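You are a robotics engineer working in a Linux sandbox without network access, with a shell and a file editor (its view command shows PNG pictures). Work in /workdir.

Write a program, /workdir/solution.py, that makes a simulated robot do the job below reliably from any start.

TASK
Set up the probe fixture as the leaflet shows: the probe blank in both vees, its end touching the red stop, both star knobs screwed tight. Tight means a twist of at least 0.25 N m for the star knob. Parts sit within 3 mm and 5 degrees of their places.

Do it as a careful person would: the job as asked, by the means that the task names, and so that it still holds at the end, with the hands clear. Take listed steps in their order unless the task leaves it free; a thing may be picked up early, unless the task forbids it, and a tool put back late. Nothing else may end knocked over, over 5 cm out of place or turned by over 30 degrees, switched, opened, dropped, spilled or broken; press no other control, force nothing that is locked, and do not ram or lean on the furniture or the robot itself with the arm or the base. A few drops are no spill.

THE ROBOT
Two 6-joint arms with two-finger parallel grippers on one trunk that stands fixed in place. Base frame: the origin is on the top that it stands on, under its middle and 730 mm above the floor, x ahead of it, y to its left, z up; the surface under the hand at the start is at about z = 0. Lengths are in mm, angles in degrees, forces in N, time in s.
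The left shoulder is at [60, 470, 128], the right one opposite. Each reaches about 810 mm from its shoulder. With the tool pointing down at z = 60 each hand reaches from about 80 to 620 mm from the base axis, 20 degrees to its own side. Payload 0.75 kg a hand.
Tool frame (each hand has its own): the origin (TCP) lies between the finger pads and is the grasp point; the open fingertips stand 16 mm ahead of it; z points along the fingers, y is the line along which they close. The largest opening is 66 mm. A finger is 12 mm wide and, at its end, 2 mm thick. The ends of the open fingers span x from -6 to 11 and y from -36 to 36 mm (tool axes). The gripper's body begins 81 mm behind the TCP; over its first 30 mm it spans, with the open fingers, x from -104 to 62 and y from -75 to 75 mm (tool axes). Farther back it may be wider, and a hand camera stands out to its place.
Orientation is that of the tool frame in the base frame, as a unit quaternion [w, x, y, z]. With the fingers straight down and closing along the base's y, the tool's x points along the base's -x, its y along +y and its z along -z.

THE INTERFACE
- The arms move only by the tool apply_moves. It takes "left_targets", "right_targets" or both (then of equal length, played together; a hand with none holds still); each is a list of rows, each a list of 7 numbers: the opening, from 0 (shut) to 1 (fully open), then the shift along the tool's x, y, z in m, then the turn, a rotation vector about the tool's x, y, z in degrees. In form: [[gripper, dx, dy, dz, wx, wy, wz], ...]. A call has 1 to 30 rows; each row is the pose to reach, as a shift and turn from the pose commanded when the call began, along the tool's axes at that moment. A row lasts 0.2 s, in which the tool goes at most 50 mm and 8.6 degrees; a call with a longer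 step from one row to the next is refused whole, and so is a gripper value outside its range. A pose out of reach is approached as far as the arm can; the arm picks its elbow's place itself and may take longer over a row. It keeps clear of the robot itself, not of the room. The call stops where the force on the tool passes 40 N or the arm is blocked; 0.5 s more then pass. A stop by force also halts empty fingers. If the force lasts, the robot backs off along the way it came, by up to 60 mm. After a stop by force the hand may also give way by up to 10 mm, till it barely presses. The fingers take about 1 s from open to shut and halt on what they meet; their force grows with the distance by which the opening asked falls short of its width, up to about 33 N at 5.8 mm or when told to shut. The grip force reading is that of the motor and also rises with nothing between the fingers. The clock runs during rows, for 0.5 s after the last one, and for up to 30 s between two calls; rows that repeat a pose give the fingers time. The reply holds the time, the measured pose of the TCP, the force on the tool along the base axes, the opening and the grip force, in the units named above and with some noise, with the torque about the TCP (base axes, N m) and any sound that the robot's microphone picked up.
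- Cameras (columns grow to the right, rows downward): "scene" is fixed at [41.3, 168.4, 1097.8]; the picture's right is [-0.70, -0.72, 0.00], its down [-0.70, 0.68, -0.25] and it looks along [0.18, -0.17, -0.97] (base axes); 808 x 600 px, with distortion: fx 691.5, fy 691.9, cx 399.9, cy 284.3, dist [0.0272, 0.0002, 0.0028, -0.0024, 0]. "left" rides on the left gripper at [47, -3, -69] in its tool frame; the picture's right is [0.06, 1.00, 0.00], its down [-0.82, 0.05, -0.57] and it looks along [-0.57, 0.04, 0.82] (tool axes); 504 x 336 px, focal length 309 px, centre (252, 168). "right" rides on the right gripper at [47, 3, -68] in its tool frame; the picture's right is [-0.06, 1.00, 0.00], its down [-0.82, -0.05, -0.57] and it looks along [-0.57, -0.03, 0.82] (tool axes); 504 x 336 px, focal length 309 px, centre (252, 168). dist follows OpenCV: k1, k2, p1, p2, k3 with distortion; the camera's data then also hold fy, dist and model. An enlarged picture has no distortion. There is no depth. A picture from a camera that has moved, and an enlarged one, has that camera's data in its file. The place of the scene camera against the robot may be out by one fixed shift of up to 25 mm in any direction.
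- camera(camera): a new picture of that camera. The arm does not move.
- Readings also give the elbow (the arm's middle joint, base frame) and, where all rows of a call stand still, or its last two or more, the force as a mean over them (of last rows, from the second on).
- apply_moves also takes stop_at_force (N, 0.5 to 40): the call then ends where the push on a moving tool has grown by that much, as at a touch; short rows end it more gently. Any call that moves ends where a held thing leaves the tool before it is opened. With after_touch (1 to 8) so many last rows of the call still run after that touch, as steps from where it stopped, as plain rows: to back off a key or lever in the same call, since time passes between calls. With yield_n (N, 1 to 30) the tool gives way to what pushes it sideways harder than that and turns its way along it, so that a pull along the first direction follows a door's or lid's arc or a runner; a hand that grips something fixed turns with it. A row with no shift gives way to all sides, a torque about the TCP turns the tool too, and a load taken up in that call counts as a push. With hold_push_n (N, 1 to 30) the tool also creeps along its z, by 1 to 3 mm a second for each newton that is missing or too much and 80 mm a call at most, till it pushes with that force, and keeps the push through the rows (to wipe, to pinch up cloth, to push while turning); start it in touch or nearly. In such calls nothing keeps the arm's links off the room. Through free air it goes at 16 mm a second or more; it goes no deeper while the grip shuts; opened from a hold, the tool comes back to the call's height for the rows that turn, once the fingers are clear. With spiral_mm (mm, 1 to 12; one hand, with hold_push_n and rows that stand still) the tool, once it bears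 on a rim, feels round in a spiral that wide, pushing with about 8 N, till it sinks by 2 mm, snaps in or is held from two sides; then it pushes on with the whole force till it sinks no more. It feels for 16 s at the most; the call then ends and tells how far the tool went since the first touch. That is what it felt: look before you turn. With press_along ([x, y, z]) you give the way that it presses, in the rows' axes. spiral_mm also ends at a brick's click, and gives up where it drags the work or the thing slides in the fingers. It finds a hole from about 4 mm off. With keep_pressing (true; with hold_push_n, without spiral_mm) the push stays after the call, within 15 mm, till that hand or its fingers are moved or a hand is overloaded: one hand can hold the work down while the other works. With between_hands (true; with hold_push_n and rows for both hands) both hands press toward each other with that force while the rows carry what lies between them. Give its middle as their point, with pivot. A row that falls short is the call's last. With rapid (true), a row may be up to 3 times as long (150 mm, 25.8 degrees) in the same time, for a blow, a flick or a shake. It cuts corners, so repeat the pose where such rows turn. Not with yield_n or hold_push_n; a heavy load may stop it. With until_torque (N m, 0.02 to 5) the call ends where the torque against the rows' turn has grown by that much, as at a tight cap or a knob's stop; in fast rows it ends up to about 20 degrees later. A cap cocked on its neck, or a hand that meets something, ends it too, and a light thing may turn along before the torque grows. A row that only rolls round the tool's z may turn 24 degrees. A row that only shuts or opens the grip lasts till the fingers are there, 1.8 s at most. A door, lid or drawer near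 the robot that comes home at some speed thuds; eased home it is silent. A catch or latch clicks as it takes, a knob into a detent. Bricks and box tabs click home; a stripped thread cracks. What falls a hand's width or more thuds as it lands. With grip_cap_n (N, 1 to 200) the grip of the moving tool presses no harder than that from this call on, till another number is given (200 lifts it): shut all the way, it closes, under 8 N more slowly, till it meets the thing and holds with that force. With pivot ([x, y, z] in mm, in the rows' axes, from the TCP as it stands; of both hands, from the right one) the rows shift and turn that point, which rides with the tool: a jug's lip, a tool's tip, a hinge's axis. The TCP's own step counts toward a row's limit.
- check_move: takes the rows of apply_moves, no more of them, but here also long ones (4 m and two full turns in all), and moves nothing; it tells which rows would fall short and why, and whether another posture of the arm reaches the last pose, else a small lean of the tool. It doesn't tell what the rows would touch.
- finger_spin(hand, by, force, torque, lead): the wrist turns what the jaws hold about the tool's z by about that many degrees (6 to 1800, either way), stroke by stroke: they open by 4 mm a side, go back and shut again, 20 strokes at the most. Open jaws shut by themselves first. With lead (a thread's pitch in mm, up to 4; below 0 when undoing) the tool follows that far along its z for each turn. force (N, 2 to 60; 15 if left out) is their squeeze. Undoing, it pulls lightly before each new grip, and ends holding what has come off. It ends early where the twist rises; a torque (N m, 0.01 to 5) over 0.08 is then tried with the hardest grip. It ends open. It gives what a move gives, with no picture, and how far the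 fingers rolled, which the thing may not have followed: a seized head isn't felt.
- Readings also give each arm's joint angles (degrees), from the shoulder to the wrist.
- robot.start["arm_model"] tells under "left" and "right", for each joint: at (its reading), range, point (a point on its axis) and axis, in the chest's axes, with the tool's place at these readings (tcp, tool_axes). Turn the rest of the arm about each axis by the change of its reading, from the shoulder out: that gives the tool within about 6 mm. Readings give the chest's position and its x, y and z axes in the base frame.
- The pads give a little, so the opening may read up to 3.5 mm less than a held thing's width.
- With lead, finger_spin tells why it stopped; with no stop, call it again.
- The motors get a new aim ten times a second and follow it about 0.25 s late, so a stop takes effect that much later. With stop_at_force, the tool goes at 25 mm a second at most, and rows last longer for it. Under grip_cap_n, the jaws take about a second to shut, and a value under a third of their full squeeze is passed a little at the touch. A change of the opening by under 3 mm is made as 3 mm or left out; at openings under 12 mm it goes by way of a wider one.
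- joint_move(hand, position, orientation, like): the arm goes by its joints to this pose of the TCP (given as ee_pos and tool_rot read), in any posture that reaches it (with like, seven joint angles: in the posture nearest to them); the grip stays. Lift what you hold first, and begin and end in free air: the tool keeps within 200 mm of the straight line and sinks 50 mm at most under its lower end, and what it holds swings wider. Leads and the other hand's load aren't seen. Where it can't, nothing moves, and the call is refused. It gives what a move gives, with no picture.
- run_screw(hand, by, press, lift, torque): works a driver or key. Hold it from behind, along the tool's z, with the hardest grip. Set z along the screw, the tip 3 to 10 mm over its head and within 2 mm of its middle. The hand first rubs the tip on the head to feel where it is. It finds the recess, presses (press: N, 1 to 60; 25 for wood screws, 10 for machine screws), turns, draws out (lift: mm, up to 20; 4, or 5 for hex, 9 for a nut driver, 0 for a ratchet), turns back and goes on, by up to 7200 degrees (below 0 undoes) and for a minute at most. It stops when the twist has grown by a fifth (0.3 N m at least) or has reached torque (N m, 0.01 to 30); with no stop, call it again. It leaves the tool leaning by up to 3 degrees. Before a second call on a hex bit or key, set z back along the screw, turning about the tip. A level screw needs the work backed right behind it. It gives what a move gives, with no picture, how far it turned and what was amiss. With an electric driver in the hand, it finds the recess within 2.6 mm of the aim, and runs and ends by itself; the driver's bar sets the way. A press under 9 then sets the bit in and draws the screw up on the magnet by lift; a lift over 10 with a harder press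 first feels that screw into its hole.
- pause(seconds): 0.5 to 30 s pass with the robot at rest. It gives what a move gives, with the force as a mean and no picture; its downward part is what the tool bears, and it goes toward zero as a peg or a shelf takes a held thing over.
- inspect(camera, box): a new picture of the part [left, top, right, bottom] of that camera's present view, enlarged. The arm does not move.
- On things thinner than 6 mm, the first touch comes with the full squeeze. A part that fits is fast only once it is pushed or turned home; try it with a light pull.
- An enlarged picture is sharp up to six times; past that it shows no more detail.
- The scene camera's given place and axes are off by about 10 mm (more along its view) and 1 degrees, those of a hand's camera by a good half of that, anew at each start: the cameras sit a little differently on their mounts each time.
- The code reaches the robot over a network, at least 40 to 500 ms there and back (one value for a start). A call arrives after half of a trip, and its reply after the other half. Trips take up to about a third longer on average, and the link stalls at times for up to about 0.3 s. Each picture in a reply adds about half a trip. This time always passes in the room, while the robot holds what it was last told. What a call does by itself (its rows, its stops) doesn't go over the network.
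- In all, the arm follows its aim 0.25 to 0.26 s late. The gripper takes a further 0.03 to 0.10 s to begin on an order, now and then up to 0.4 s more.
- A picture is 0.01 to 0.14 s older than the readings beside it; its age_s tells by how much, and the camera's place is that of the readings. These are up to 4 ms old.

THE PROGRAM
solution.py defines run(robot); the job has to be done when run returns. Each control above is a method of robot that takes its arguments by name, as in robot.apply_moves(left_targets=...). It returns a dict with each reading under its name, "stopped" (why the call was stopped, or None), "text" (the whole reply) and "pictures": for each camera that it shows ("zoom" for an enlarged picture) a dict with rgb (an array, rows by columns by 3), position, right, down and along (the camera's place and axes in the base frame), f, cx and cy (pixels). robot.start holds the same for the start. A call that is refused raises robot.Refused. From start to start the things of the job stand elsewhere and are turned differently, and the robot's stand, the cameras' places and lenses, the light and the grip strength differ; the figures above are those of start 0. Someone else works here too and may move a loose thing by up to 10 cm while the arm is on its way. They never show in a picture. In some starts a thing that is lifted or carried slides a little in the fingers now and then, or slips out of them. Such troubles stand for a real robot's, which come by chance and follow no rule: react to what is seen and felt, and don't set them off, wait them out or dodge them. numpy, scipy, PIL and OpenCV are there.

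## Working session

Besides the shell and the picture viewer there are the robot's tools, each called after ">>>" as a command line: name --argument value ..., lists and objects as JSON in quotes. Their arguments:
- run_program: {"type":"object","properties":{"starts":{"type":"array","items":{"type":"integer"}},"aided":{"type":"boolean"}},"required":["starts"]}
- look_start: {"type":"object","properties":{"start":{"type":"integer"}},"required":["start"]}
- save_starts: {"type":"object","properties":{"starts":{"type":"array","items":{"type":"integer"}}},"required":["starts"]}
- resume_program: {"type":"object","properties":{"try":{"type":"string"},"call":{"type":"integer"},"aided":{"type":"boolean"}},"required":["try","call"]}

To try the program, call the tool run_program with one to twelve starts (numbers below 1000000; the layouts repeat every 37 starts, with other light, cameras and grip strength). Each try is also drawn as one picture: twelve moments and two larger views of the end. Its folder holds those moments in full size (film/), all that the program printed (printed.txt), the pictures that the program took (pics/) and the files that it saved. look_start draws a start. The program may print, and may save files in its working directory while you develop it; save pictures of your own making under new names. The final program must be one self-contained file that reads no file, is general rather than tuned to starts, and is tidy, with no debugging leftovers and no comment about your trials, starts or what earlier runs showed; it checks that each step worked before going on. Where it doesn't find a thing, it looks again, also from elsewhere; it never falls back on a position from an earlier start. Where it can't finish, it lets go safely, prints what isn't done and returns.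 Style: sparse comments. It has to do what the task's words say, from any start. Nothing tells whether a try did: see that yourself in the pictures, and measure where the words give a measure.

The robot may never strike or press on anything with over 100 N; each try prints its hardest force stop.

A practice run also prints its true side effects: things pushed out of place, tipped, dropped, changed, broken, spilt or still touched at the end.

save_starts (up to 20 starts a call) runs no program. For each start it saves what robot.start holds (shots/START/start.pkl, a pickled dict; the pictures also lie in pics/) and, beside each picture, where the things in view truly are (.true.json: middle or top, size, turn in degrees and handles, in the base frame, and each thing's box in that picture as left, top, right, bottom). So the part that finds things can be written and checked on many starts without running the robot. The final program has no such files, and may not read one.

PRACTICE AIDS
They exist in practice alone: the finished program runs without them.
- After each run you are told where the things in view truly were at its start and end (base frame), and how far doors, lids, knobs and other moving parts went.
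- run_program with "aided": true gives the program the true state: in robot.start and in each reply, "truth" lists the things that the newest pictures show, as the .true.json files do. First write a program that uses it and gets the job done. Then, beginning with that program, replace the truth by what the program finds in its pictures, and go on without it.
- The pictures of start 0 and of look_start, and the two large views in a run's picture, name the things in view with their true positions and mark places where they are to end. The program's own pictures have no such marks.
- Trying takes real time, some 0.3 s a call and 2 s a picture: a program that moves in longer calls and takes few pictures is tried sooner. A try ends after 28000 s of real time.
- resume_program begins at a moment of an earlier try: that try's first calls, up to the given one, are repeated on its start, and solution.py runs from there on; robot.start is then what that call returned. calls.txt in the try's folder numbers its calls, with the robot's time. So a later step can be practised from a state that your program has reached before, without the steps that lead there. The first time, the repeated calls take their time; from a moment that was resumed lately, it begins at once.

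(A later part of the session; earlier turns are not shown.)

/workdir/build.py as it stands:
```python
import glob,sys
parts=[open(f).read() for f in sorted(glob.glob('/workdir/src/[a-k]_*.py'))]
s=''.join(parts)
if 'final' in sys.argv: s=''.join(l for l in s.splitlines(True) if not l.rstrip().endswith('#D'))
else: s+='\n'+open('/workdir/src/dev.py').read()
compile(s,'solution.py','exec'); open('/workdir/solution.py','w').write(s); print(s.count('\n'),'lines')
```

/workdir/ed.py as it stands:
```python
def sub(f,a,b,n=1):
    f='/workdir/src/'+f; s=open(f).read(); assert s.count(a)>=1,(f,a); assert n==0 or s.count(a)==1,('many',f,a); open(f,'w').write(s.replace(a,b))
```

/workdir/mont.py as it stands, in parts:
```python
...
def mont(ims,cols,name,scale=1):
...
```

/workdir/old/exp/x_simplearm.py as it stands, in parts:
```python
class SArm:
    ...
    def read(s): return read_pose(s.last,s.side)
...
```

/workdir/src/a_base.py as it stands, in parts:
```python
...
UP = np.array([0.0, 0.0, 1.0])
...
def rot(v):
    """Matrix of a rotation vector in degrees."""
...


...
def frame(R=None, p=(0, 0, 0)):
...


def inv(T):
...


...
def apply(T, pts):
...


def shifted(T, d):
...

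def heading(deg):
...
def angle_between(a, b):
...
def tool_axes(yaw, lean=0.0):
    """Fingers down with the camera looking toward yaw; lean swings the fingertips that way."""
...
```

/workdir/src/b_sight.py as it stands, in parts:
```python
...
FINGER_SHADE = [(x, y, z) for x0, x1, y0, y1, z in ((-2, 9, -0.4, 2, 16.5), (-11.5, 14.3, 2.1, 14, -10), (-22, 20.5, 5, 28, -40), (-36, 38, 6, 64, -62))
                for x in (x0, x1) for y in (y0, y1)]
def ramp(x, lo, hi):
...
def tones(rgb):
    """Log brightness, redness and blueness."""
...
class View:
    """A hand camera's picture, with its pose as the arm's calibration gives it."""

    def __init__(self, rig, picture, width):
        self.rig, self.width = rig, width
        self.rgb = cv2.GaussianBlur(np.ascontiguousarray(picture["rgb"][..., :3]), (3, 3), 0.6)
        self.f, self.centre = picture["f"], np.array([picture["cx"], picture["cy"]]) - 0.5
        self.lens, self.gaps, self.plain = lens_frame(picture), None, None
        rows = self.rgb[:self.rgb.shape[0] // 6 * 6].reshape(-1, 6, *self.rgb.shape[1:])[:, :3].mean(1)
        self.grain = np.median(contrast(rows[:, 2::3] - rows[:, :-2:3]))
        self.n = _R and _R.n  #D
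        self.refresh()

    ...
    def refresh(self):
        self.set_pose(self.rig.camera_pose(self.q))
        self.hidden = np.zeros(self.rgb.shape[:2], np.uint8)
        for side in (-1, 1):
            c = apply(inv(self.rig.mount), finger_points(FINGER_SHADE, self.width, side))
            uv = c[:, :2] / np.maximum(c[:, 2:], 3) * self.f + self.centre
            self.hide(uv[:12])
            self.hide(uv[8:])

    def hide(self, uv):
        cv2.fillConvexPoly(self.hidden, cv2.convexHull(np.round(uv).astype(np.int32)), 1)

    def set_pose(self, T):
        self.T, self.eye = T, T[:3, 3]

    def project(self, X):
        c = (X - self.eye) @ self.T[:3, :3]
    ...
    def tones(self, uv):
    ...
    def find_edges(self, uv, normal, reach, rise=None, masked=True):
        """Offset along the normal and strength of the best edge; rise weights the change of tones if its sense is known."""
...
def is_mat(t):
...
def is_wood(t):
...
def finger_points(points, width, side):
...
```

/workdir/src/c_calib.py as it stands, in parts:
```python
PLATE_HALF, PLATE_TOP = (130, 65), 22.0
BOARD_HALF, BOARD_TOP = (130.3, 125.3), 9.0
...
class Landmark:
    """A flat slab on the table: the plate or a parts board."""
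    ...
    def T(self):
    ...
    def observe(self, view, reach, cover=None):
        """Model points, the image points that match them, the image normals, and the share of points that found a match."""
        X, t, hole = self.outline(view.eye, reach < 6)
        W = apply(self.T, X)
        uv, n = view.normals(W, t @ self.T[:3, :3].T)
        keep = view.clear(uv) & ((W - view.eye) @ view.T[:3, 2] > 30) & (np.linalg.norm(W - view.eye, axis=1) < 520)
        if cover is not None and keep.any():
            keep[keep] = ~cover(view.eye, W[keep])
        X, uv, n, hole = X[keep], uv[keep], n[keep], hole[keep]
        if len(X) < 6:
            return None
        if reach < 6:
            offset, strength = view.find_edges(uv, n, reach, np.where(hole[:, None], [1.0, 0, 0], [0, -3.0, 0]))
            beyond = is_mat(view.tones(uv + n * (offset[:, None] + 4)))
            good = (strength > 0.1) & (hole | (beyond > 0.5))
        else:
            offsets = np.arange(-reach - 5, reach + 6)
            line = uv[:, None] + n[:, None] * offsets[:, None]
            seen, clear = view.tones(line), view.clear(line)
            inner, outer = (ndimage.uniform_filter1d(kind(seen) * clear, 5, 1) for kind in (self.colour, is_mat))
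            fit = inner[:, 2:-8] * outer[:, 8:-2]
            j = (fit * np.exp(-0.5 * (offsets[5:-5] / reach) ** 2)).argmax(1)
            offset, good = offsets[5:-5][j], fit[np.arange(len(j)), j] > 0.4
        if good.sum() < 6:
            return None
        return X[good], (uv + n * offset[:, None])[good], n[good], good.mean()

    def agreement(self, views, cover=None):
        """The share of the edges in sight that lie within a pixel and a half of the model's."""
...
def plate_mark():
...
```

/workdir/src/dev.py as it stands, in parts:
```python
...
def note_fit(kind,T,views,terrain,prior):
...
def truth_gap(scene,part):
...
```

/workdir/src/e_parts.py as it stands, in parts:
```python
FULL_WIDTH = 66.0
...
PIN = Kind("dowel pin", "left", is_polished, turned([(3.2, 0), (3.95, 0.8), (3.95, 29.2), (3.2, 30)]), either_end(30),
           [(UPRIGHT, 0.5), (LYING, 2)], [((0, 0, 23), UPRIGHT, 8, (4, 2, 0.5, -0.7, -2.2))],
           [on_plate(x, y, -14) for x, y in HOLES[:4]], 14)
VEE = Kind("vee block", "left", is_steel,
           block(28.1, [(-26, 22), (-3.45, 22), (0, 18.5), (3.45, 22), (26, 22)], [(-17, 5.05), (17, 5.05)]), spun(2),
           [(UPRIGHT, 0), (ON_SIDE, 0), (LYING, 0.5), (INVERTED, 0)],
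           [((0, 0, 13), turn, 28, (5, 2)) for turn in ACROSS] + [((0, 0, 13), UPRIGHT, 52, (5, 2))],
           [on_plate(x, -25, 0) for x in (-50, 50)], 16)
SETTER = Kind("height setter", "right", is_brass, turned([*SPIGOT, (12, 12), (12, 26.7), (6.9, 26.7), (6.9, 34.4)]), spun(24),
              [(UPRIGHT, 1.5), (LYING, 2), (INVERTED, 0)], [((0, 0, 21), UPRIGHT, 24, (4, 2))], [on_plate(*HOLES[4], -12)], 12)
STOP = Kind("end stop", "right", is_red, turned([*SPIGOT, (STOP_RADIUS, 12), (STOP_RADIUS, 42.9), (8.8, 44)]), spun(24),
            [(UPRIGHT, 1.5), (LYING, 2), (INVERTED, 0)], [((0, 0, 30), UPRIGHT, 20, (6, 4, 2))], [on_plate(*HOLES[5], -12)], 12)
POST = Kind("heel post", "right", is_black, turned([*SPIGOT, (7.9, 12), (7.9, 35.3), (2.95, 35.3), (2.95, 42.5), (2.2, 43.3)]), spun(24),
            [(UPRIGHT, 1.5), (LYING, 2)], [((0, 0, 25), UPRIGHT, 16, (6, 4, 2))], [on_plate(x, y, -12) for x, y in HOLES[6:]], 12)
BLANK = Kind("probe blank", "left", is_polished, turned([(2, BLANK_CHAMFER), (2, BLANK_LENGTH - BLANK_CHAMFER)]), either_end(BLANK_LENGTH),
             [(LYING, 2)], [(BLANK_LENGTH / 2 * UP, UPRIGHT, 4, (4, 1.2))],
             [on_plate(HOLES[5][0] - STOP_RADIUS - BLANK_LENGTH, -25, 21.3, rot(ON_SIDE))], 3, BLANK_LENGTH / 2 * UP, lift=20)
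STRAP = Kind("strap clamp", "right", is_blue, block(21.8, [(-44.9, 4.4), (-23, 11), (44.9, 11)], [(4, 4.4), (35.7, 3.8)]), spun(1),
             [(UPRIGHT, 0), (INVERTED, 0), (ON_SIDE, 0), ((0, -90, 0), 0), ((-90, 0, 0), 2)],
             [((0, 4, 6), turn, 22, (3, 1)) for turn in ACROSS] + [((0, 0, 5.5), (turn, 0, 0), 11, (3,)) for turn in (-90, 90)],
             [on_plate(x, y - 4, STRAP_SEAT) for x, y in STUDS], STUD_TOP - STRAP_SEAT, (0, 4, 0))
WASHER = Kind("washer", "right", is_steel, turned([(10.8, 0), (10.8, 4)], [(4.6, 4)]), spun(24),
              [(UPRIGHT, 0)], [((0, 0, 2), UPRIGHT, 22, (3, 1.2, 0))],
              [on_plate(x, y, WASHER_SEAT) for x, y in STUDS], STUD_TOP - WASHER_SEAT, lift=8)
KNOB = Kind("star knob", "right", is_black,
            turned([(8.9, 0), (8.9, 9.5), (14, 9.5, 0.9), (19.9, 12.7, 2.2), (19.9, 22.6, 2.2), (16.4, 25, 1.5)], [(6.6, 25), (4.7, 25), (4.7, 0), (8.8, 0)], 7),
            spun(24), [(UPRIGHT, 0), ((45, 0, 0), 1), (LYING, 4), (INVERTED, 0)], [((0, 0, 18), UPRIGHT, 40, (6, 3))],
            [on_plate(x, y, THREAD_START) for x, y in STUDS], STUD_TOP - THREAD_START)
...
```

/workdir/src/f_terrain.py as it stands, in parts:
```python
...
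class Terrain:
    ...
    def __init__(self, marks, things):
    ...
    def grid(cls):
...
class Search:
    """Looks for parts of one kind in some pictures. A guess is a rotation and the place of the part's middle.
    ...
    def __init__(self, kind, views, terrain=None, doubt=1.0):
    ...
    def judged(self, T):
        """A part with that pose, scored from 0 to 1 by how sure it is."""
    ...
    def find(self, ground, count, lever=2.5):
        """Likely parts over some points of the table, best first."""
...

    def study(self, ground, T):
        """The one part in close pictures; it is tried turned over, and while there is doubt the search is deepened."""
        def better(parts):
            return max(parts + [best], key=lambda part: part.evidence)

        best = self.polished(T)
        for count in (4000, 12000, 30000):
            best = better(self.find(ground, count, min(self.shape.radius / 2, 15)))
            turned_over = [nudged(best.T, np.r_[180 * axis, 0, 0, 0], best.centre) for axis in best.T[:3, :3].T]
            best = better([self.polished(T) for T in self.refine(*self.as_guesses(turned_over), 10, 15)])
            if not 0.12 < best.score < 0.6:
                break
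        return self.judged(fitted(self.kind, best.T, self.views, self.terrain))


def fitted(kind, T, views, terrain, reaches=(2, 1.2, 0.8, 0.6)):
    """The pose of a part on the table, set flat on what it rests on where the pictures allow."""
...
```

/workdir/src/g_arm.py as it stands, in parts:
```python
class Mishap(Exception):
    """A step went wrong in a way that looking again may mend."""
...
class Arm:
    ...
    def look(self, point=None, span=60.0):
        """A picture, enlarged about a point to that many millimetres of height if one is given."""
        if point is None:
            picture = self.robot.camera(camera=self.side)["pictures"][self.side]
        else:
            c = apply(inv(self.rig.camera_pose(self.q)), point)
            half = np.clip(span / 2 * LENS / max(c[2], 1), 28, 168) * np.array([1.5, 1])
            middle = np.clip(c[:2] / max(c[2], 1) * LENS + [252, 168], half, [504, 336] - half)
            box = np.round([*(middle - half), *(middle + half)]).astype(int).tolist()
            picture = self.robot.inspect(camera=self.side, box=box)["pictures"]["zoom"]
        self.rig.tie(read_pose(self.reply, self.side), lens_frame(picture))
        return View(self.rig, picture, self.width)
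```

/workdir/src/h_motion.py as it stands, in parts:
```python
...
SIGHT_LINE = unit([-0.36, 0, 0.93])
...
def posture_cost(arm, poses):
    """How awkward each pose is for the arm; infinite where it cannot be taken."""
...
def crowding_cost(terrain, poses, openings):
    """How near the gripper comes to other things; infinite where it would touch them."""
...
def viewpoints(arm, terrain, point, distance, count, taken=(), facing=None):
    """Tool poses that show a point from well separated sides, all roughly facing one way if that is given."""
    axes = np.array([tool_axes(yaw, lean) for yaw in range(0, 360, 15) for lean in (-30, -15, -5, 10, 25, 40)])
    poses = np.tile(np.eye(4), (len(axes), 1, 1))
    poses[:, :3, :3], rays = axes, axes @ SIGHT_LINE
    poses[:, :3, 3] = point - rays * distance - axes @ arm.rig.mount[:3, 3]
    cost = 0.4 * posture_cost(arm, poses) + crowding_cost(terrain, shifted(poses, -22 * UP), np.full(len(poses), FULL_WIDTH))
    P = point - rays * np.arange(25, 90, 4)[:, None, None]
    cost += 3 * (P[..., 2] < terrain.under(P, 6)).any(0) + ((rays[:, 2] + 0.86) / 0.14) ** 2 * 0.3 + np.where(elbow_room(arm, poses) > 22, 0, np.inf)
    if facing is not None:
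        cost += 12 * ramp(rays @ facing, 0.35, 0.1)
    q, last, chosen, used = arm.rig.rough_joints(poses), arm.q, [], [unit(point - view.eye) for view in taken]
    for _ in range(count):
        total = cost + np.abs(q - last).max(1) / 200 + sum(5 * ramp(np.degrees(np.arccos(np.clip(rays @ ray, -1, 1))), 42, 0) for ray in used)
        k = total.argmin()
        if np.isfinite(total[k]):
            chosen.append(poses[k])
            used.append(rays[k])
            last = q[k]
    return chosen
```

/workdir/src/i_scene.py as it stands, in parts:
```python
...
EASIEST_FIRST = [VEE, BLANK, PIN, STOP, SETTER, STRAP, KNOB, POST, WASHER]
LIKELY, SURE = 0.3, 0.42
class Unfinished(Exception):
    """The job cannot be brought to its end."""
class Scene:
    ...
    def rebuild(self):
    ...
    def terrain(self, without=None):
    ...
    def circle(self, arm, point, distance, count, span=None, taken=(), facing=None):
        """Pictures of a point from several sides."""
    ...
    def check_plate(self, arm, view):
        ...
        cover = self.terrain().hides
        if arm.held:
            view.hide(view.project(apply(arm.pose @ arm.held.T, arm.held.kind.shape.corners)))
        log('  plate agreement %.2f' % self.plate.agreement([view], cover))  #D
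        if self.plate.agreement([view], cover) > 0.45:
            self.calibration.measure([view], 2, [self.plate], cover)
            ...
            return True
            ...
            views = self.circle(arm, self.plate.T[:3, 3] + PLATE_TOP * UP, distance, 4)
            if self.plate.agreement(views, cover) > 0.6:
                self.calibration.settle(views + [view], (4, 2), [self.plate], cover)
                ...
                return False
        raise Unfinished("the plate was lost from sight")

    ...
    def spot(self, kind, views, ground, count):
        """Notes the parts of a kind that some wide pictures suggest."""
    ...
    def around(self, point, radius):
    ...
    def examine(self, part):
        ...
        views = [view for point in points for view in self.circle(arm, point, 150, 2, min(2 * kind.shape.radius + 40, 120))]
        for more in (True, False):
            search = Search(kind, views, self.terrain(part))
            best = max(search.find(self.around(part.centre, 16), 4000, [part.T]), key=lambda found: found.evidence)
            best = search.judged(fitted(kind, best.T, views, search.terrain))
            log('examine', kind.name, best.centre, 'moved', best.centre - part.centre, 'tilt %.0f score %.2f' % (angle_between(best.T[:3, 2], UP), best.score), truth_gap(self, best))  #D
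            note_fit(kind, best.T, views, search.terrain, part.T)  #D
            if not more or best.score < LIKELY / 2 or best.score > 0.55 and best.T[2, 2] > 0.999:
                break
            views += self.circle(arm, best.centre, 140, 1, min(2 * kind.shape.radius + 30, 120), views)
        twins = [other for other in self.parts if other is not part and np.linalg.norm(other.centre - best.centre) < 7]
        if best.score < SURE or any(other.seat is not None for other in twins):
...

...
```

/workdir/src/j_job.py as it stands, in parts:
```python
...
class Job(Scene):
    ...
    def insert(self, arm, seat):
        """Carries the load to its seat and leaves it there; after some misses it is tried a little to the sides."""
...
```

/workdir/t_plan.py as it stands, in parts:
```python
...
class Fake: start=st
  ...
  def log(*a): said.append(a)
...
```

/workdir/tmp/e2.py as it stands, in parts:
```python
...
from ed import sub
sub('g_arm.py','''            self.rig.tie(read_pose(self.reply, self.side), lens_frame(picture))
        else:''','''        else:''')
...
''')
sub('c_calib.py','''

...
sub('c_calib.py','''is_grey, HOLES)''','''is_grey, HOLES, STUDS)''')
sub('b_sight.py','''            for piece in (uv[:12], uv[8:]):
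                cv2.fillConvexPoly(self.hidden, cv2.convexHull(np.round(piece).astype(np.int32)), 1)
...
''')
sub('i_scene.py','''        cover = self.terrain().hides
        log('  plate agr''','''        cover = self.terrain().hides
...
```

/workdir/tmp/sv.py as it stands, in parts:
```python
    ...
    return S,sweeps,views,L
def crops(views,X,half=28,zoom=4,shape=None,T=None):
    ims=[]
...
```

View /workdir/tmp/m.png

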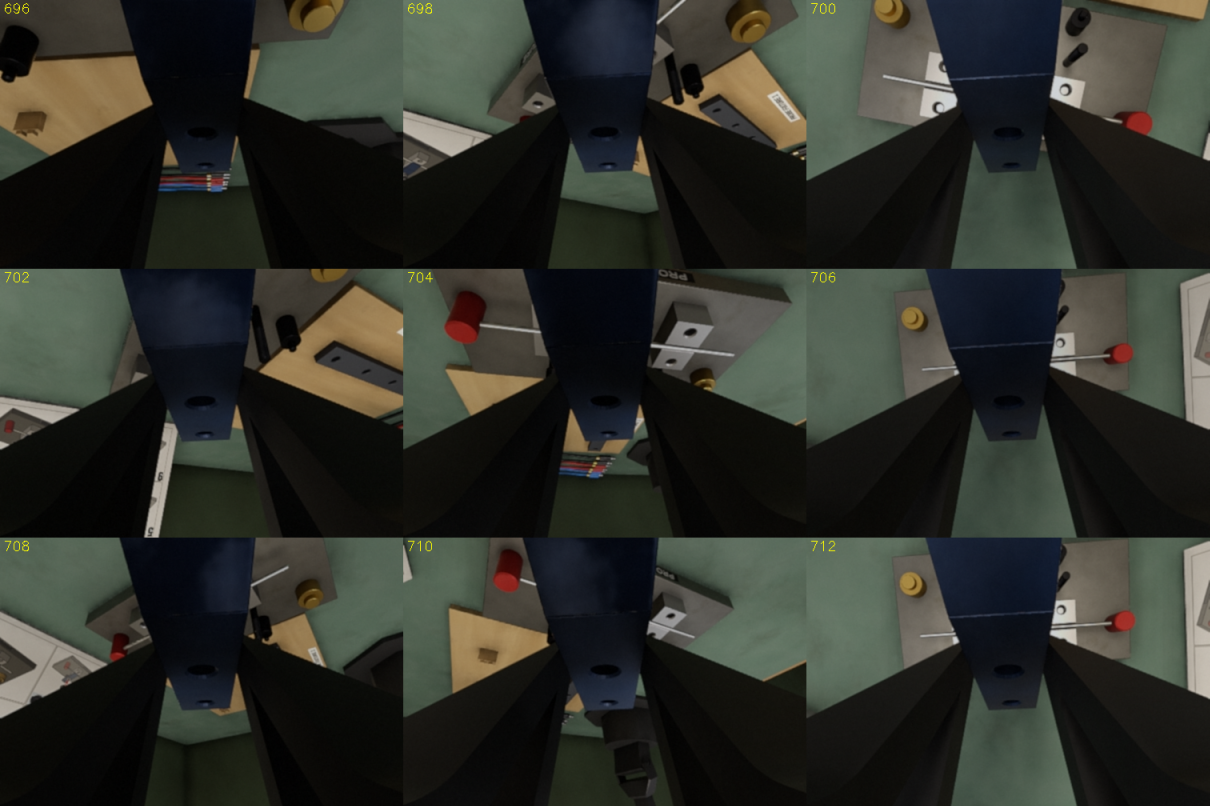

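```bash
cd /workdir && cat > tmp/e1.py <<'EOF'
from ed import sub
sub('b_sight.py','''    def __init__(self, rig, picture, width):
        self.rig, self.width = rig, width
''','''    def __init__(self, rig, picture, width, load=None):
        self.rig, self.width, self.load = rig, width, load
''')
sub('b_sight.py','''        for side in (-1, 1):
            c = apply(inv(self.rig.mount), finger_points(FINGER_SHADE, self.width, side))
            uv = c[:, :2] / np.maximum(c[:, 2:], 3) * self.f + self.centre
            self.hide(uv[:12])
            self.hide(uv[8:])

    def hide(self, uv):
        cv2.fillConvexPoly(self.hidden, cv2.convexHull(np.round(uv).astype(np.int32)), 1)
''','''        for side in (-1, 1):
            X = finger_points(FINGER_SHADE, self.width, side)
            self.hide(X[:12])
            self.hide(X[8:])
        if self.load is not None:
            self.hide(np.concatenate([self.load + 1.5 * heading(a) for a in (0, 90, 180, 270)]))

    def hide(self, X):
        """Masks a thing that rides with the tool."""
        c = apply(inv(self.rig.mount), X)
        uv = c[:, :2] / np.maximum(c[:, 2:], 3) * self.f + self.centre
        cv2.fillConvexPoly(self.hidden, cv2.convexHull(np.round(uv).astype(np.int32)), 1)
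''')
sub('g_arm.py','''        """A picture, enlarged about a point to that many millimetres of height if one is given."""
        if point is None:
            picture = self.robot.camera(camera=self.side)["pictures"][self.side]
        else:
''','''        """A picture of the surroundings, or one enlarged about a point to that many millimetres of height."""
        load = None
        if point is None:
            picture = self.robot.camera(camera=self.side)["pictures"][self.side]
            load = self.held and apply(self.held.T, self.held.kind.shape.corners)
        else:
''')
sub('g_arm.py','return View(self.rig, picture, self.width)','return View(self.rig, picture, self.width, load)')
sub('i_scene.py','''        if arm.held:
            view.hide(view.project(apply(arm.pose @ arm.held.T, arm.held.kind.shape.corners)))
''','')
sub('i_scene.py','if self.plate.agreement(views, cover) > 0.6:','if self.plate.agreement(views, cover) > 0.5:')
sub('i_scene.py','raise Unfinished("the plate was lost from sight")','raise Mishap("the plate was lost from sight")')
sub('c_calib.py','''            offset, strength = view.find_edges(uv, n, reach, np.where(hole[:, None], [1.0, 0, 0], [0, -3.0, 0]))
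            beyond = is_mat(view.tones(uv + n * (offset[:, None] + 4)))
            good = (strength > 0.1) & (hole | (beyond > 0.5))
''','''            onto_wood = (is_wood(view.tones(uv + 7 * n)) > 0.5) & (self.colour is not is_wood)
            rise = np.where(hole[:, None], [1, 0, 0], np.where(onto_wood[:, None], [0, 3, 0], [0, -3, 0]))
            offset, strength = view.find_edges(uv, n, reach, rise)
            onto_mat = is_mat(view.tones(uv + n * (offset[:, None] + 4))) > 0.5
            good = (strength > 0.1) & (hole | onto_wood | onto_mat)
''')
sub('i_scene.py','''        for more in (True, False):
            search = Search(kind, views, self.terrain(part))
            best = max(search.find(self.around(part.centre, 16), 4000, [part.T]), key=lambda found: found.evidence)
            best = search.judged(fitted(kind, best.T, views, search.terrain))
            log('examine', kind.name, best.centre, 'moved', best.centre - part.centre, 'tilt %.0f score %.2f' % (angle_between(best.T[:3, 2], UP), best.score), truth_gap(self, best))  #D
            note_fit(kind, best.T, views, search.terrain, part.T)  #D
            if not more or best.score < LIKELY / 2 or best.score > 0.55 and best.T[2, 2] > 0.999:
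                break
            views += self.circle(arm, best.centre, 140, 1, min(2 * kind.shape.radius + 30, 120), views)
''','''        best, terrain = part, self.terrain(part)
        for depths in ((4000,), (4000, 12000, 30000)[:1 if kind is BLANK else 3]):
            best = Search(kind, views, terrain).study(self.around(part.centre, 16), best.T, depths)
            log('examine', kind.name, best.centre, 'moved', best.centre - part.centre, 'tilt %.0f score %.2f' % (angle_between(best.T[:3, 2], UP), best.score), truth_gap(self, best))  #D
            note_fit(kind, best.T, views, terrain, part.T)  #D
            if best.score < 0.08 or best.score > 0.58 and best.T[2, 2] > 0.999 or len(views) > 2 * len(points):
                break
            with contextlib.suppress(Mishap):
                views += self.circle(arm, best.centre, 140, 1, min(2 * kind.shape.radius + 30, 120), views)
''')
sub('f_terrain.py','def study(self, ground, T):','def study(self, ground, T, depths):')
sub('f_terrain.py','for count in (4000, 12000, 30000):','for count in depths:')
sub('h_motion.py','''    axes = np.array([tool_axes(yaw, lean) for yaw in range(0, 360, 15) for lean in (-30, -15, -5, 10, 25, 40)])
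    poses = np.tile(np.eye(4), (len(axes), 1, 1))
    poses[:, :3, :3], rays = axes, axes @ SIGHT_LINE
    poses[:, :3, 3] = point - rays * distance - axes @ arm.rig.mount[:3, 3]
    cost = 0.4 * posture_cost(arm, poses) + crowding_cost(terrain, shifted(poses, -22 * UP), np.full(len(poses), FULL_WIDTH))
''','''    axes = np.array([tool_axes(yaw, lean) for yaw in range(0, 360, 15) for lean in (-30, -15, -5, 10, 25, 40)] * 3)
    poses, extra = np.tile(np.eye(4), (len(axes), 1, 1)), np.repeat([0, 55, 120], len(axes) // 3)
    poses[:, :3, :3], rays = axes, axes @ SIGHT_LINE
    poses[:, :3, 3] = point - rays * (distance + extra)[:, None] - axes @ arm.rig.mount[:3, 3]
    cost = 0.4 * posture_cost(arm, poses) + crowding_cost(terrain, shifted(poses, -22 * UP), np.full(len(poses), FULL_WIDTH)) + extra / 35
''')
sub('h_motion.py','''        total = cost + np.abs(q - last).max(1) / 200 + sum(5 * ramp(np.degrees(np.arccos(np.clip(rays @ ray, -1, 1))), 42, 0) for ray in used)
''','''        apart = np.degrees(np.arccos(np.clip(rays @ np.reshape(used, (-1, 3)).T, -1, 1)))
        total = cost + np.abs(q - last).max(1) / 200 + np.where(apart < 8, np.inf, 5 * ramp(apart, 42, 0)).sum(1)
''')
EOF
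python tmp/e1.py && python build.py && python lint.py | grep -v "unused local"; cat tmp/mk_sv.py; cat tmp/ex1.py | head -50; cat t_plan.py
```

```text
2199 lines
never read: ['__getattr__', 'better', 'call', 'cover', 'marks', 'shifts']
exec(open('/workdir/tmp/sv.py').read())
import fits
fits.log=lambda *a:None
exec(open('/workdir/src/state.py').read())
for run in sys.argv[1:]:
    if os.path.exists(f'/workdir/tmp/sv_{run}.pkl'): continue
    try: S,sw,views,L=surveyed(run)
    except Exception as x: print(run,repr(x)); continue
    D=dict(marks=[(m.name,m.place) for m in S.boards+[S.plate]],leaflets=S.leaflets,mat=S.mat,start={k:v for k,v in L[0][3].items() if k!='true'},
           views={s:[dict(png=cv2.imencode('.png',v.raw)[1],f=v.f,c=v.centre,T=v.T,hidden=np.packbits(v.hidden),mat=v.rig.mat,n=v.n) for v in vs] for s,vs in sw.items()},
           true=[t for e in L[:75] for t in e[3].get('true',[])])
    pickle.dump(D,open(f'/workdir/tmp/sv_{run}.pkl','wb'))
"""close-up search on the hard examine records"""
import sys; sys.path.insert(0,'/workdir')
from fits import *
R=pickle.load(open('/workdir/tmp/ex.pkl','rb'))
X=Terrain.grid()
def wrong(r,T):
    k=KINDS[r['kind']]; a=angle_between(T[:3,2],UP); t=r['true'][2]
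    if k is BLANK: a=abs(a-90)
    if k is PIN: a,t=min(a,180-a),min(t,180-t)
    return np.linalg.norm(apply(T,k.shape.centre)-r['true'][1])>5 or abs(a-t)>4
which=sys.argv[1]
if which=='hard': ids=[k for k,r in enumerate(R) if r['true'][0]<17 and r['kind']!='probe blank' and (r['score']<.55 or wrong(r,r['T'])) and k not in(177,178)]
elif which=='false': ids=[k for k,r in enumerate(R) if r['true'][0]>30 and r['true'][0]<900 and r['score']>.2][::3]
elif which=='blank': ids=[k for k,r in enumerate(R) if r['true'][0]<17 and r['kind']=='probe blank']
else: ids=[int(a) for a in sys.argv[1:]]
res=[];ims=[]
for k in ids:
    r=R[k]; kind,views,t=opened(r); c=apply(r['prior'],kind.shape.centre); t0=time.process_time()
    best=Search(kind,views,t).study(X[np.linalg.norm((X-c)[...,:2],axis=-1)<16],r['prior'])
    bad=r['true'][0]<30 and wrong(r,best.T); res.append((k,best.T,best.score))
    print('%d %s%d %.2f%s>%.2f%s %.0fs'%(k,r['kind'].split()[-1],len(views),r['score'],'x'*int(r['true'][0]<30 and wrong(r,r['T'])),best.score,'X%.0f'%angle_between(best.T[:3,2],UP) if bad else '',time.process_time()-t0),end=' | ',flush=True)
    ims+=[draw(v,kind.shape,best.T,'%d %.2f'%(k,best.score)) for v in views]
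if which.isdigit(): mont(ims,5,'/workdir/tmp/m.png',.6)
import pickle,sys,os
exec(open('/workdir/solution.py').read())
from logs import load
truth=pickle.load(open('/workdir/tmp/truth37.pkl','rb'))
st=load('015_start32',False)[0][3]
class Fake: start=st
NAMES={'dowel pin':PIN,'dowelled vee block':VEE,'heel post':POST,'strap clamp':STRAP,'thick washer':WASHER,'end stop':STOP,'height setter':SETTER,'probe blank':BLANK,'star knob':KNOB}
def scene(s):
    job=Job(Fake); tr=truth[s]
    one=lambda n:[t for t in tr if t['name']==n]
    p=one('tooling plate')[0]; job.plate=plate_mark(); job.plate.place=np.array([*p['centre'][:2],p['yaw']])
    w=max(one('thick washer'),key=lambda t:t['centre'][1]); b=one('probe blank')[0]
    for side,xy in (('left',np.array(b['centre'][:2])-[80,0]),('right',np.array(w['centre'][:2])+[78,60])):
        m=Landmark(side,BOARD_HALF,BOARD_TOP,is_wood); m.place=np.r_[xy,0]; job.boards.append(m)
    job.leaflets=[frame(rot([0,0,-90]),[xy[0]+165,xy[1]+290,0])]; job.rebuild()
    job.mat=((job.bare.height==0)&(job.bare.grid()[...,0]>-40)).astype(np.float32)
    for t in tr:
        k=NAMES.get(t['name'])
        if k is None: continue
        R=rot([0,0,t['yaw']])@(rot([0,90,0]) if k is BLANK else rot([t['tilt'],0,0]))
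        job.parts.append(Part(k,frame(R,t['centre']-R@k.shape.centre),.7))
    return job
if __name__=='__main__':
  said=[]
  def log(*a): said.append(a)
  for s in map(int,sys.argv[1:]):
    job=scene(s); out=[]
    for kind in STEPS:
        for seat in kind.seats:
            loose=[p for p in job.parts if p.kind is kind and p.seat is None]
            goal=job.plate.T@seat
            if loose:
                part=loose[0]
                try:
                    arm,g,tool,target=plan_transfer(job.arms,job.terrain(part),job.mat,part,goal)
                    c=float(said[-1][3].split()[1])
                    if c>3: out.append('%s %s %.1f %s%s'%(kind.name.split()[-1],arm.side[0],c,said[-1][4][6:],' relay' if target is not goal else ''))
                except Mishap: out.append(kind.name+' NO WAY')
            else: part=Part(kind,goal,.7); job.parts.append(part)
            part.T,part.seat=goal,seat
            if kind is KNOB:
                arm,tool,stroke=job.spinning_pose(part); lean=angle_between(tool[:3,2],-UP)
                if stroke<300 or lean>1: out.append('spin %s %d lean %.0f'%(arm.side[0],stroke,lean))
    print(s,'; '.join(out),flush=True)
```

```bash
cd /workdir && cat > tmp/e2.py <<'EOF'
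from ed import sub
s=open('/workdir/src/i_scene.py').read()
a=s.index('        best, terrain = part, self.terrain(part)\n'); b=s.index('        twins = [other')
new='''        terrain, ground = self.terrain(part), self.around(part.centre, 16)
        best = Search(kind, views, terrain).study(ground, part.T, (4000,))
        if best.score > 0.08 and (best.score < 0.58 or best.T[2, 2] < 0.999):
            log('examine first', kind.name, best.centre, 'tilt %.0f score %.2f' % (angle_between(best.T[:3, 2], UP), best.score))  #D
            with contextlib.suppress(Mishap):
                views += self.circle(arm, best.centre, 140, 1, min(2 * kind.shape.radius + 30, 120), views)
            best = Search(kind, views, terrain).study(ground, best.T, (4000,) if kind is BLANK else (4000, 12000, 30000))
        log('examine', kind.name, best.centre, 'moved', best.centre - part.centre, 'tilt %.0f score %.2f' % (angle_between(best.T[:3, 2], UP), best.score), truth_gap(self, best))  #D
        note_fit(kind, best.T, views, terrain, part.T)  #D
'''
open('/workdir/src/i_scene.py','w').write(s[:a]+new+s[b:])
EOF
python tmp/e2.py; python build.py; cat > tmp/ws.py <<'EOF'
"""wide search on the saved surveys"""
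import sys,os; sys.path.insert(0,'/workdir')
from fits import *
log=lambda *a:None
NAMES={'dowel pin':PIN,'dowelled vee block':VEE,'heel post':POST,'strap clamp':STRAP,'thick washer':WASHER,'end stop':STOP,'height setter':SETTER,'probe blank':BLANK,'star knob':KNOB}
TR=pickle.load(open('/workdir/tmp/truth37.pkl','rb'))
def scene(run):
    D=pickle.load(open(f'/workdir/tmp/sv_{run}.pkl','rb')); st=D['start']
    S=Job(types.SimpleNamespace(start=st))
    for name,place in D['marks']:
        m=plate_mark() if name=='plate' else Landmark(name,BOARD_HALF,BOARD_TOP,is_wood); m.place=place
        if name=='plate': S.plate=m
        else: S.boards.append(m)
    S.leaflets,S.mat=D['leaflets'],D['mat']; S.rebuild(); sw={}
    for arm in S.arms:
        sw[arm.side]=[]
        for v in D['views'][arm.side]:
            arm.rig.mat=v['mat']; rgb=cv2.imdecode(v['png'],-1)
            keep=View.refresh; View.refresh=lambda s:None
            x=View(arm.rig,dict(rgb=rgb,f=v['f'],cx=v['c'][0]+.5,cy=v['c'][1]+.5,right=[1,0,0],down=[0,1,0],along=[0,0,1],position=[0,0,0]),66); View.refresh=keep
            x.set_pose(v['T']); x.hidden=np.unpackbits(v['hidden']).reshape(336,504); x.raw=rgb; x.n=v['n']; sw[arm.side].append(x)
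    tr=TR[int(run.split('start')[1])%37]
    pl=[t for t in D['true'] if t[0]=='tooling plate'][0]
    G=S.plate.T@inv(frame(rot([0,0,pl[3]]),[*pl[1][:2],0]))
    seen={}
    for t in D['true']:
        if t[0] in NAMES: seen.setdefault((t[0],tuple(np.round(np.array(t[1])/3))),t)
    true=[]
    for t in seen.values():
        c=apply(G,np.array(t[1],float))
        if not any(k is NAMES[t[0]] and np.linalg.norm(c-d)<5 for k,d,_ in true): true.append((NAMES[t[0]],c,t[2]))
    return S,sw,true
def spotted(run,kinds=None):
    S,sw,true=scene(run); X=S.bare.grid(); out=[]; t0=time.process_time()
    for kind in EASIEST_FIRST:
        if kinds and kind not in kinds: continue
        half=(X[...,1]*(1 if kind.side=='left' else -1)>30)&(S.mat<0.85)&(S.bare.floor<PLATE_TOP)
        S.spot(kind,sw[kind.side],X[half],len(kind.seats))
        mine=[p for p in S.parts if p.kind is kind]; tk=[t for t in true if t[0] is kind]; s=[]
        for _,c,tilt in tk:
            near=[p for p in mine if np.linalg.norm(p.centre-c)<(12 if kind is not BLANK else 40)]
            if not near: s.append('MISS%s'%c.round().astype(int).tolist())
            elif near[0].score<SURE: s.append('low%.2f'%near[0].score)
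        if len(tk)!=len(kind.seats): s.append('truth%d'%len(tk))
        s+=['FALSE%.2f'%p.score for p in mine if p.score>=SURE and all(np.linalg.norm(p.centre-c)>(12 if kind is not BLANK else 40) for _,c,_ in tk)]
        if s: out.append(kind.name.split()[-1]+' '+' '.join(s))
    print(run,'%.0fs'%(time.process_time()-t0),'; '.join(out),flush=True)
    return S,sw,true
if __name__=='__main__':
    kinds={'L':[VEE,BLANK,PIN],'A':None}[sys.argv[1]]
    for run in sys.argv[2:]: spotted(run,kinds)
EOF
export OMP_NUM_THREADS=1; (timeout 570 python tmp/ws.py A 017_start{0,1,10,14,22,28} > tmp/o1.txt 2>&1 &) ; timeout 570 python tmp/ws.py A 017_start{30,32,34,36,4,9} > tmp/o2.txt 2>&1; sleep 5; cat tmp/o1.txt tmp/o2.txt
```

```text
2199 lines
spot vee block [341. 470.  20.] t0 s0.69 ; [441. 437.  20.] t0 s0.58 ;
spot probe blank [397. 363.  31.] t90 s0.54 ;
spot dowel pin [287. 367.  24.] t0 s0.67 ; [269. 311.  24.] t0 s0.59 ; [220. 453.  24.] t0 s0.58 ; [250. 224.   3.] t90 s0.48 ; [348. 472.  32.] t90 s0.32 ; [332. 457.  31.] t90 s0.31 ;
spot end stop [ 497. -366.   10.] t90 s0.55 ;
spot height setter [ 344. -213.   27.] t0 s0.69 ;
spot strap clamp [ 270. -156.   14.] t0 s0.73 ; [ 259. -220.   14.] t0 s0.71 ;
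spot star knob [ 409. -142.   21.] t0 s0.63 ; [ 351. -342.   21.] t0 s0.56 ;
spot heel post [ 372. -285.   31.] t0 s0.65 ; [ 244. -263.   31.] t0 s0.63 ; [ 352. -347.   44.] t48 s0.28 ; [ 407. -145.   43.] t49 s0.27 ;
spot washer [ 236. -354.   19.] t0 s0.72 ; [ 235. -313.   19.] t0 s0.71 ; [ 344. -347.   40.] t53 s0.30 ; [ 412. -141.   44.] t57 s0.16 ;
017_start0 70s 
spot vee block [505. 306.  17.] t14 s0.65 ; [503. 423.  17.] t14 s0.63 ;
spot probe blank [444. 371.  31.] t90 s0.57 ;
spot dowel pin [333. 278.  24.] t0 s0.73 ; [238. 457.  24.] t0 s0.70 ; [312. 303.  24.] t0 s0.63 ; [262. 436.  24.] t0 s0.62 ; [243. 386.  13.] t90 s0.39 ; [243. 377.  13.] t90 s0.36 ;
spot end stop [ 484. -243.   31.] t0 s0.61 ;
spot height setter [ 389. -239.   26.] t0 s0.66 ;
spot strap clamp [ 340. -160.   14.] t0 s0.69 ; [ 259. -175.   14.] t0 s0.63 ;
spot star knob [ 339. -427.   12.] t180 s0.69 ; [ 451. -395.   12.] t0 s0.68 ;
spot heel post [ 435. -332.   31.] t0 s0.58 ; [ 507. -381.   21.] t0 s0.58 ; [ 453. -394.   32.] t82 s0.27 ; [ 339. -420.   26.] t112 s0.27 ;
spot washer [ 293. -350.   19.] t0 s0.74 ; [ 293. -310.   19.] t0 s0.69 ; [ 332. -430.    9.] t9 s0.29 ; [ 340. -425.   25.] t24 s0.24 ;
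017_start1 63s 
spot vee block [349. 316.  20.] t0 s0.63 ;
spot probe blank [400. 361.  31.] t90 s0.53 ;
spot dowel pin [295. 253.  24.] t0 s0.73 ; [271. 363.  24.] t0 s0.53 ; [277. 440.  24.] t0 s0.50 ; [226. 416.  24.] t0 s0.50 ; [350. 316.  32.] t90 s0.36 ; [353. 331.  33.] t73 s0.24 ;
spot end stop [304. -91.  10.] t90 s0.55 ; [302. -85.  24.] t147 s0.23 ;
spot height setter [ 364. -298.   21.] t90 s0.60 ;
spot strap clamp [ 288. -205.   14.] t0 s0.67 ; [ 179. -239.   12.] t10 s0.67 ;
spot star knob [ 359. -197.   22.] t0 s0.60 ; [ 292. -327.   21.] t0 s0.58 ;
spot heel post [ 414. -135.   31.] t0 s0.61 ; [ 374. -255.   31.] t0 s0.60 ; [ 418. -135.   17.] t90 s0.27 ; [ 359. -184.   38.] t124 s0.16 ;
spot washer [ 236. -316.   19.] t0 s0.72 ; [ 236. -356.   19.] t0 s0.71 ; [ 295. -329.   36.] t0 s0.21 ;
017_start10 67s block MISS[459, 410, 18]; knob truth0 FALSE0.60 FALSE0.58
spot vee block [341. 308.  20.] t0 s0.70 ; [328. 212.  20.] t0 s0.68 ;
spot probe blank [413. 331.  31.] t90 s0.56 ;
spot dowel pin [243. 187.  15.] t0 s0.66 ; [290. 290.  24.] t0 s0.64 ; [184. 435.   4.] t90 s0.53 ; [284. 389.  24.] t0 s0.53 ; [341. 308.  32.] t90 s0.37 ; [356. 307.  31.] t105 s0.31 ;
spot end stop [ 431. -152.   22.] t180 s0.64 ;
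spot height setter [ 459. -394.   17.] t0 s0.68 ; [ 456. -388.   27.] t113 s0.20 ;
spot strap clamp [ 290. -213.   13.] t179 s0.62 ; [ 290. -268.   14.] t0 s0.61 ;
spot star knob [ 349. -424.   21.] t0 s0.61 ; [ 293. -315.   21.] t0 s0.55 ;
spot heel post [ 316. -159.    8.] t90 s0.58 ; [ 279. -377.   31.] t0 s0.55 ; [ 347. -421.   45.] t44 s0.24 ; [ 297. -316.   42.] t56 s0.20 ;
spot washer [ 243. -403.   19.] t0 s0.74 ; [ 243. -363.   19.] t0 s0.72 ; [ 349. -427.   37.] t0 s0.19 ; [ 292. -313.   36.] t22 s0.16 ;
017_start14 67s knob truth1 FALSE0.61
spot vee block [397. 240.  20.] t0 s0.74 ; [493. 257.  20.] t0 s0.71 ;
spot probe blank [447. 318.  31.] t90 s0.57 ;
spot dowel pin [292. 197.  24.] t0 s0.60 ; [318. 370.  24.] t0 s0.59 ; [170. 405.   4.] t90 s0.57 ; [398. 239.  34.] t65 s0.29 ; [489. 271.  32.] t72 s0.25 ; [388. 251.  31.] t82 s0.24 ;
spot end stop [ 508. -316.   10.] t90 s0.54 ;
spot height setter [ 357. -224.   27.] t0 s0.69 ;
spot strap clamp [ 338. -268.   14.] t0 s0.73 ; [ 257. -229.   14.] t0 s0.70 ;
spot star knob [ 372. -393.   21.] t0 s0.69 ; [ 383. -333.   21.] t6 s0.52 ;
spot heel post [ 323. -350.   31.] t0 s0.64 ; [ 508. -252.    9.] t102 s0.51 ; [ 369. -396.   39.] t114 s0.18 ; [ 383. -336.   39.] t117 s0.17 ;
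spot washer [ 290. -363.   19.] t0 s0.75 ; [ 290. -403.   19.] t0 s0.75 ; [ 384. -336.   38.] t0 s0.27 ;
017_start22 67s pin MISS[298, 293, 24]; knob truth1 FALSE0.69
spot vee block [504. 313.  11.] t0 s0.72 ; [302. 263.  20.] t0 s0.70 ;
spot probe blank [398. 367.  32.] t90 s0.53 ;
spot dowel pin [285. 308.  24.] t0 s0.72 ; [243. 467.  24.] t0 s0.69 ; [281. 413.  24.] t0 s0.66 ; [503. 312.  23.] t90 s0.38 ; [302. 262.  33.] t90 s0.37 ; [492. 324.  25.] t62 s0.24 ;
spot end stop [ 400. -140.   31.] t0 s0.52 ;
spot height setter [ 402. -362.   26.] t0 s0.63 ;
spot strap clamp [ 289. -219.   13.] t0 s0.75 ; [ 238. -140.   14.] t0 s0.61 ;
spot star knob [ 307. -373.   21.] t0 s0.53 ; [ 334. -284.   21.] t0 s0.52 ;
spot heel post [ 307. -150.   31.] t0 s0.51 ; [ 459. -242.    9.] t103 s0.46 ; [ 307. -380.   42.] t113 s0.22 ;
spot washer [ 240. -354.   19.] t0 s0.67 ; [ 240. -314.   19.] t0 s0.66 ;
017_start30 70s pin MISS[249, 341, 24]; knob truth0 FALSE0.53 FALSE0.52
spot vee block [308. 378.  20.] t0 s0.75 ; [447. 343.  19.] t0 s0.74 ;
spot probe blank [399. 263.  31.] t90 s0.58 ;
spot dowel pin [290. 197.  24.] t0 s0.70 ; [251. 370.  24.] t0 s0.61 ; [ 88. 365.  15.] t0 s0.45 ; [448. 343.  32.] t90 s0.35 ; [309. 378.  31.] t90 s0.28 ; [461. 344.  31.] t101 s0.24 ;
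spot end stop [ 424. -461.   31.] t0 s0.53 ;
spot height setter [ 496. -250.   17.] t180 s0.66 ; [ 354. -378.   20.] t7 s0.15 ;
spot strap clamp [ 213. -335.   12.] t178 s0.66 ; [ 287. -273.   14.] t0 s0.58 ;
spot star knob [ 354. -375.   21.] t0 s0.56 ; [ 305. -472.   22.] t14 s0.49 ;
spot heel post [ 372. -443.   31.] t0 s0.61 ; [ 322. -228.   22.] t0 s0.50 ; [ 309. -468.   48.] t40 s0.22 ;
spot washer [ 240. -424.   19.] t0 s0.75 ; [ 241. -464.   19.] t0 s0.72 ; [ 354. -381.   40.] t69 s0.31 ; [ 307. -473.   38.] t28 s0.21 ;
017_start32 73s pin MISS[249, 239, 24]; knob truth0 FALSE0.56 FALSE0.49
spot vee block [394. 455.  20.] t0 s0.68 ; [353. 234.  19.] t18 s0.56 ;
spot probe blank [449. 361.  31.] t90 s0.54 ;
spot dowel pin [300. 249.  24.] t0 s0.72 ; [269. 444.  24.] t0 s0.69 ; [321. 410.  24.] t0 s0.53 ; [353. 230.  30.] t90 s0.36 ; [404. 443.  31.] t90 s0.28 ; [387. 458.  32.] t90 s0.27 ;
spot end stop [ 427. -203.   31.] t0 s0.73 ;
spot height setter [ 567. -375.   12.] t90 s0.67 ; [ 557. -368.   17.] t0 s0.30 ;
spot strap clamp [ 332. -165.   14.] t0 s0.82 ; [ 223. -234.    5.] t176 s0.46 ;
spot star knob [ 485. -223.   21.] t0 s0.78 ; [ 426. -135.   22.] t0 s0.78 ;
spot heel post [ 346. -377.   31.] t0 s0.70 ; [ 474. -128.   22.] t0 s0.69 ; [ 234. -248.   17.] t90 s0.34 ; [ 423. -135.   44.] t119 s0.23 ;
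spot washer [ 278. -353.   19.] t0 s0.74 ; [ 279. -313.   19.] t0 s0.73 ; [ 429. -138.   42.] t60 s0.29 ;
017_start34 56s pin MISS[297, 289, 24]; knob truth0 FALSE0.78 FALSE0.78
spot vee block [355. 408.  20.] t0 s0.81 ;
spot probe blank [441. 313.  31.] t90 s0.61 ;
spot dowel pin [332. 213.  24.] t0 s0.78 ; [306. 204.  24.] t0 s0.75 ; [328. 320.  24.] t0 s0.73 ; [307. 430.  24.] t0 s0.68 ; [353. 415.  32.] t90 s0.25 ; [366. 398.  30.] t90 s0.24 ;
spot end stop [ 413. -241.   31.] t0 s0.46 ;
spot height setter [ 335. -438.   17.] t0 s0.62 ;
spot strap clamp [ 330. -216.   13.] t1 s0.71 ; [ 292. -289.   12.] t1 s0.71 ;
spot star knob [ 397. -442.   14.] t53 s0.56 ; [ 501. -210.   15.] t45 s0.45 ;
spot heel post [ 393. -334.   31.] t0 s0.46 ; [ 492. -373.   22.] t0 s0.40 ;
spot washer [ 280. -405.   19.] t0 s0.68 ; [ 280. -365.   19.] t0 s0.64 ;
017_start36 59s block MISS[506, 251, 17]; knob truth0 FALSE0.56 FALSE0.45; post low0.40
spot vee block [428. 294.  20.] t0 s0.73 ; [445. 408.  18.] t15 s0.67 ;
spot probe blank [387. 361.  31.] t90 s0.54 ;
spot dowel pin [280. 361.  24.] t0 s0.77 ; [260. 310.  24.] t0 s0.69 ; [193. 478.  24.] t0 s0.68 ; [237. 466.  24.] t0 s0.65 ; [422. 288.  35.] t59 s0.28 ; [428. 294.  29.] t90 s0.25 ;
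spot end stop [ 385. -103.   22.] t180 s0.66 ; [ 398. -110.   16.] t45 s0.15 ;
spot height setter [ 433. -293.   26.] t0 s0.69 ;
spot strap clamp [ 216. -175.   14.] t0 s0.71 ; [ 272. -233.   14.] t0 s0.69 ;
spot star knob [ 301. -376.   21.] t0 s0.55 ; [ 299. -300.   21.] t0 s0.53 ;
spot heel post [ 373. -378.   30.] t0 s0.66 ; [ 375. -328.   31.] t0 s0.64 ; [ 299. -378.   44.] t130 s0.25 ; [ 371. -380.   17.] t90 s0.19 ;
spot washer [ 240. -373.   19.] t0 s0.75 ; [ 235. -333.   19.] t0 s0.72 ; [ 295. -301.   42.] t61 s0.35 ; [ 298. -375.   39.] t10 s0.33 ;
017_start4 67s 
spot vee block [313. 480.  20.] t0 s0.63 ; [420. 336.  20.] t0 s0.60 ;
spot probe blank [377. 382.  31.] t90 s0.57 ;
spot dowel pin [190. 486.  24.] t0 s0.65 ; [246. 364.  24.] t0 s0.54 ; [254. 329.  24.] t0 s0.53 ; [255. 390.  24.] t0 s0.52 ; [309. 466.  32.] t90 s0.32 ; [316. 474.  29.] t90 s0.31 ;
spot end stop [ 289. -301.   31.] t0 s0.51 ;
spot height setter [ 365. -335.   26.] t0 s0.42 ;
spot strap clamp [ 210. -135.   14.] t0 s0.73 ; [ 286. -220.   14.] t0 s0.61 ;
spot star knob [ 457. -249.   15.] t53 s0.55 ; [ 333. -284.   21.] t0 s0.51 ;
spot heel post [ 355. -185.   31.] t0 s0.58 ; [ 412. -120.   13.] t117 s0.36 ; [ 453. -260.   39.] t111 s0.20 ;
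spot washer [ 243. -357.   19.] t0 s0.71 ; [ 241. -317.   19.] t0 s0.69 ; [ 331. -284.   41.] t54 s0.33 ; [ 332. -282.   31.] t0 s0.32 ;
017_start9 67s knob truth0 FALSE0.55 FALSE0.51; post low0.36
```

```bash
cd /workdir && export OMP_NUM_THREADS=1 && sed -i 's/^log=lambda \*a:None$/import fits; fits.log=lambda *a:None/' tmp/ws.py && sed -i "s/        if len(tk)!=len(kind.seats): s.append('truth%d'%len(tk))/        if len(tk)!=len(kind.seats): s+=['%.2f'%p.score for p in mine[:2] if p.score<SURE]; tk=[(0,p.centre,0) for p in mine[:2]]/" tmp/ws.py && cat > tmp/w2.py <<'EOF'
__name__='x'; exec(open('/workdir/tmp/ws.py').read())
src=open('/workdir/tmp/sv.py').read(); exec(src[src.index('def crops'):])
ims=[]
for run,X in (('017_start22',[298,293,24]),('017_start30',[249,341,24]),('017_start34',[297,289,24]),('017_start10',[459,410,18]),('017_start36',[506,251,17])):
    S,sw,true=scene(run); vs=sorted(sw['left'],key=lambda v:np.linalg.norm(v.eye-X))
    c=crops(vs,X,half=36 if X[0]<400 else 48,zoom=3); print(len(c))
    c=[cv2.resize(i,(200,200)) for i in c[:7]]; ims+=c+[np.zeros((200,200,3),np.uint8)]*(7-len(c))
mont(ims,7,'/workdir/tmp/m.png',1)
EOF
python tmp/w2.py
```

```text
9
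5
8
5
6
```

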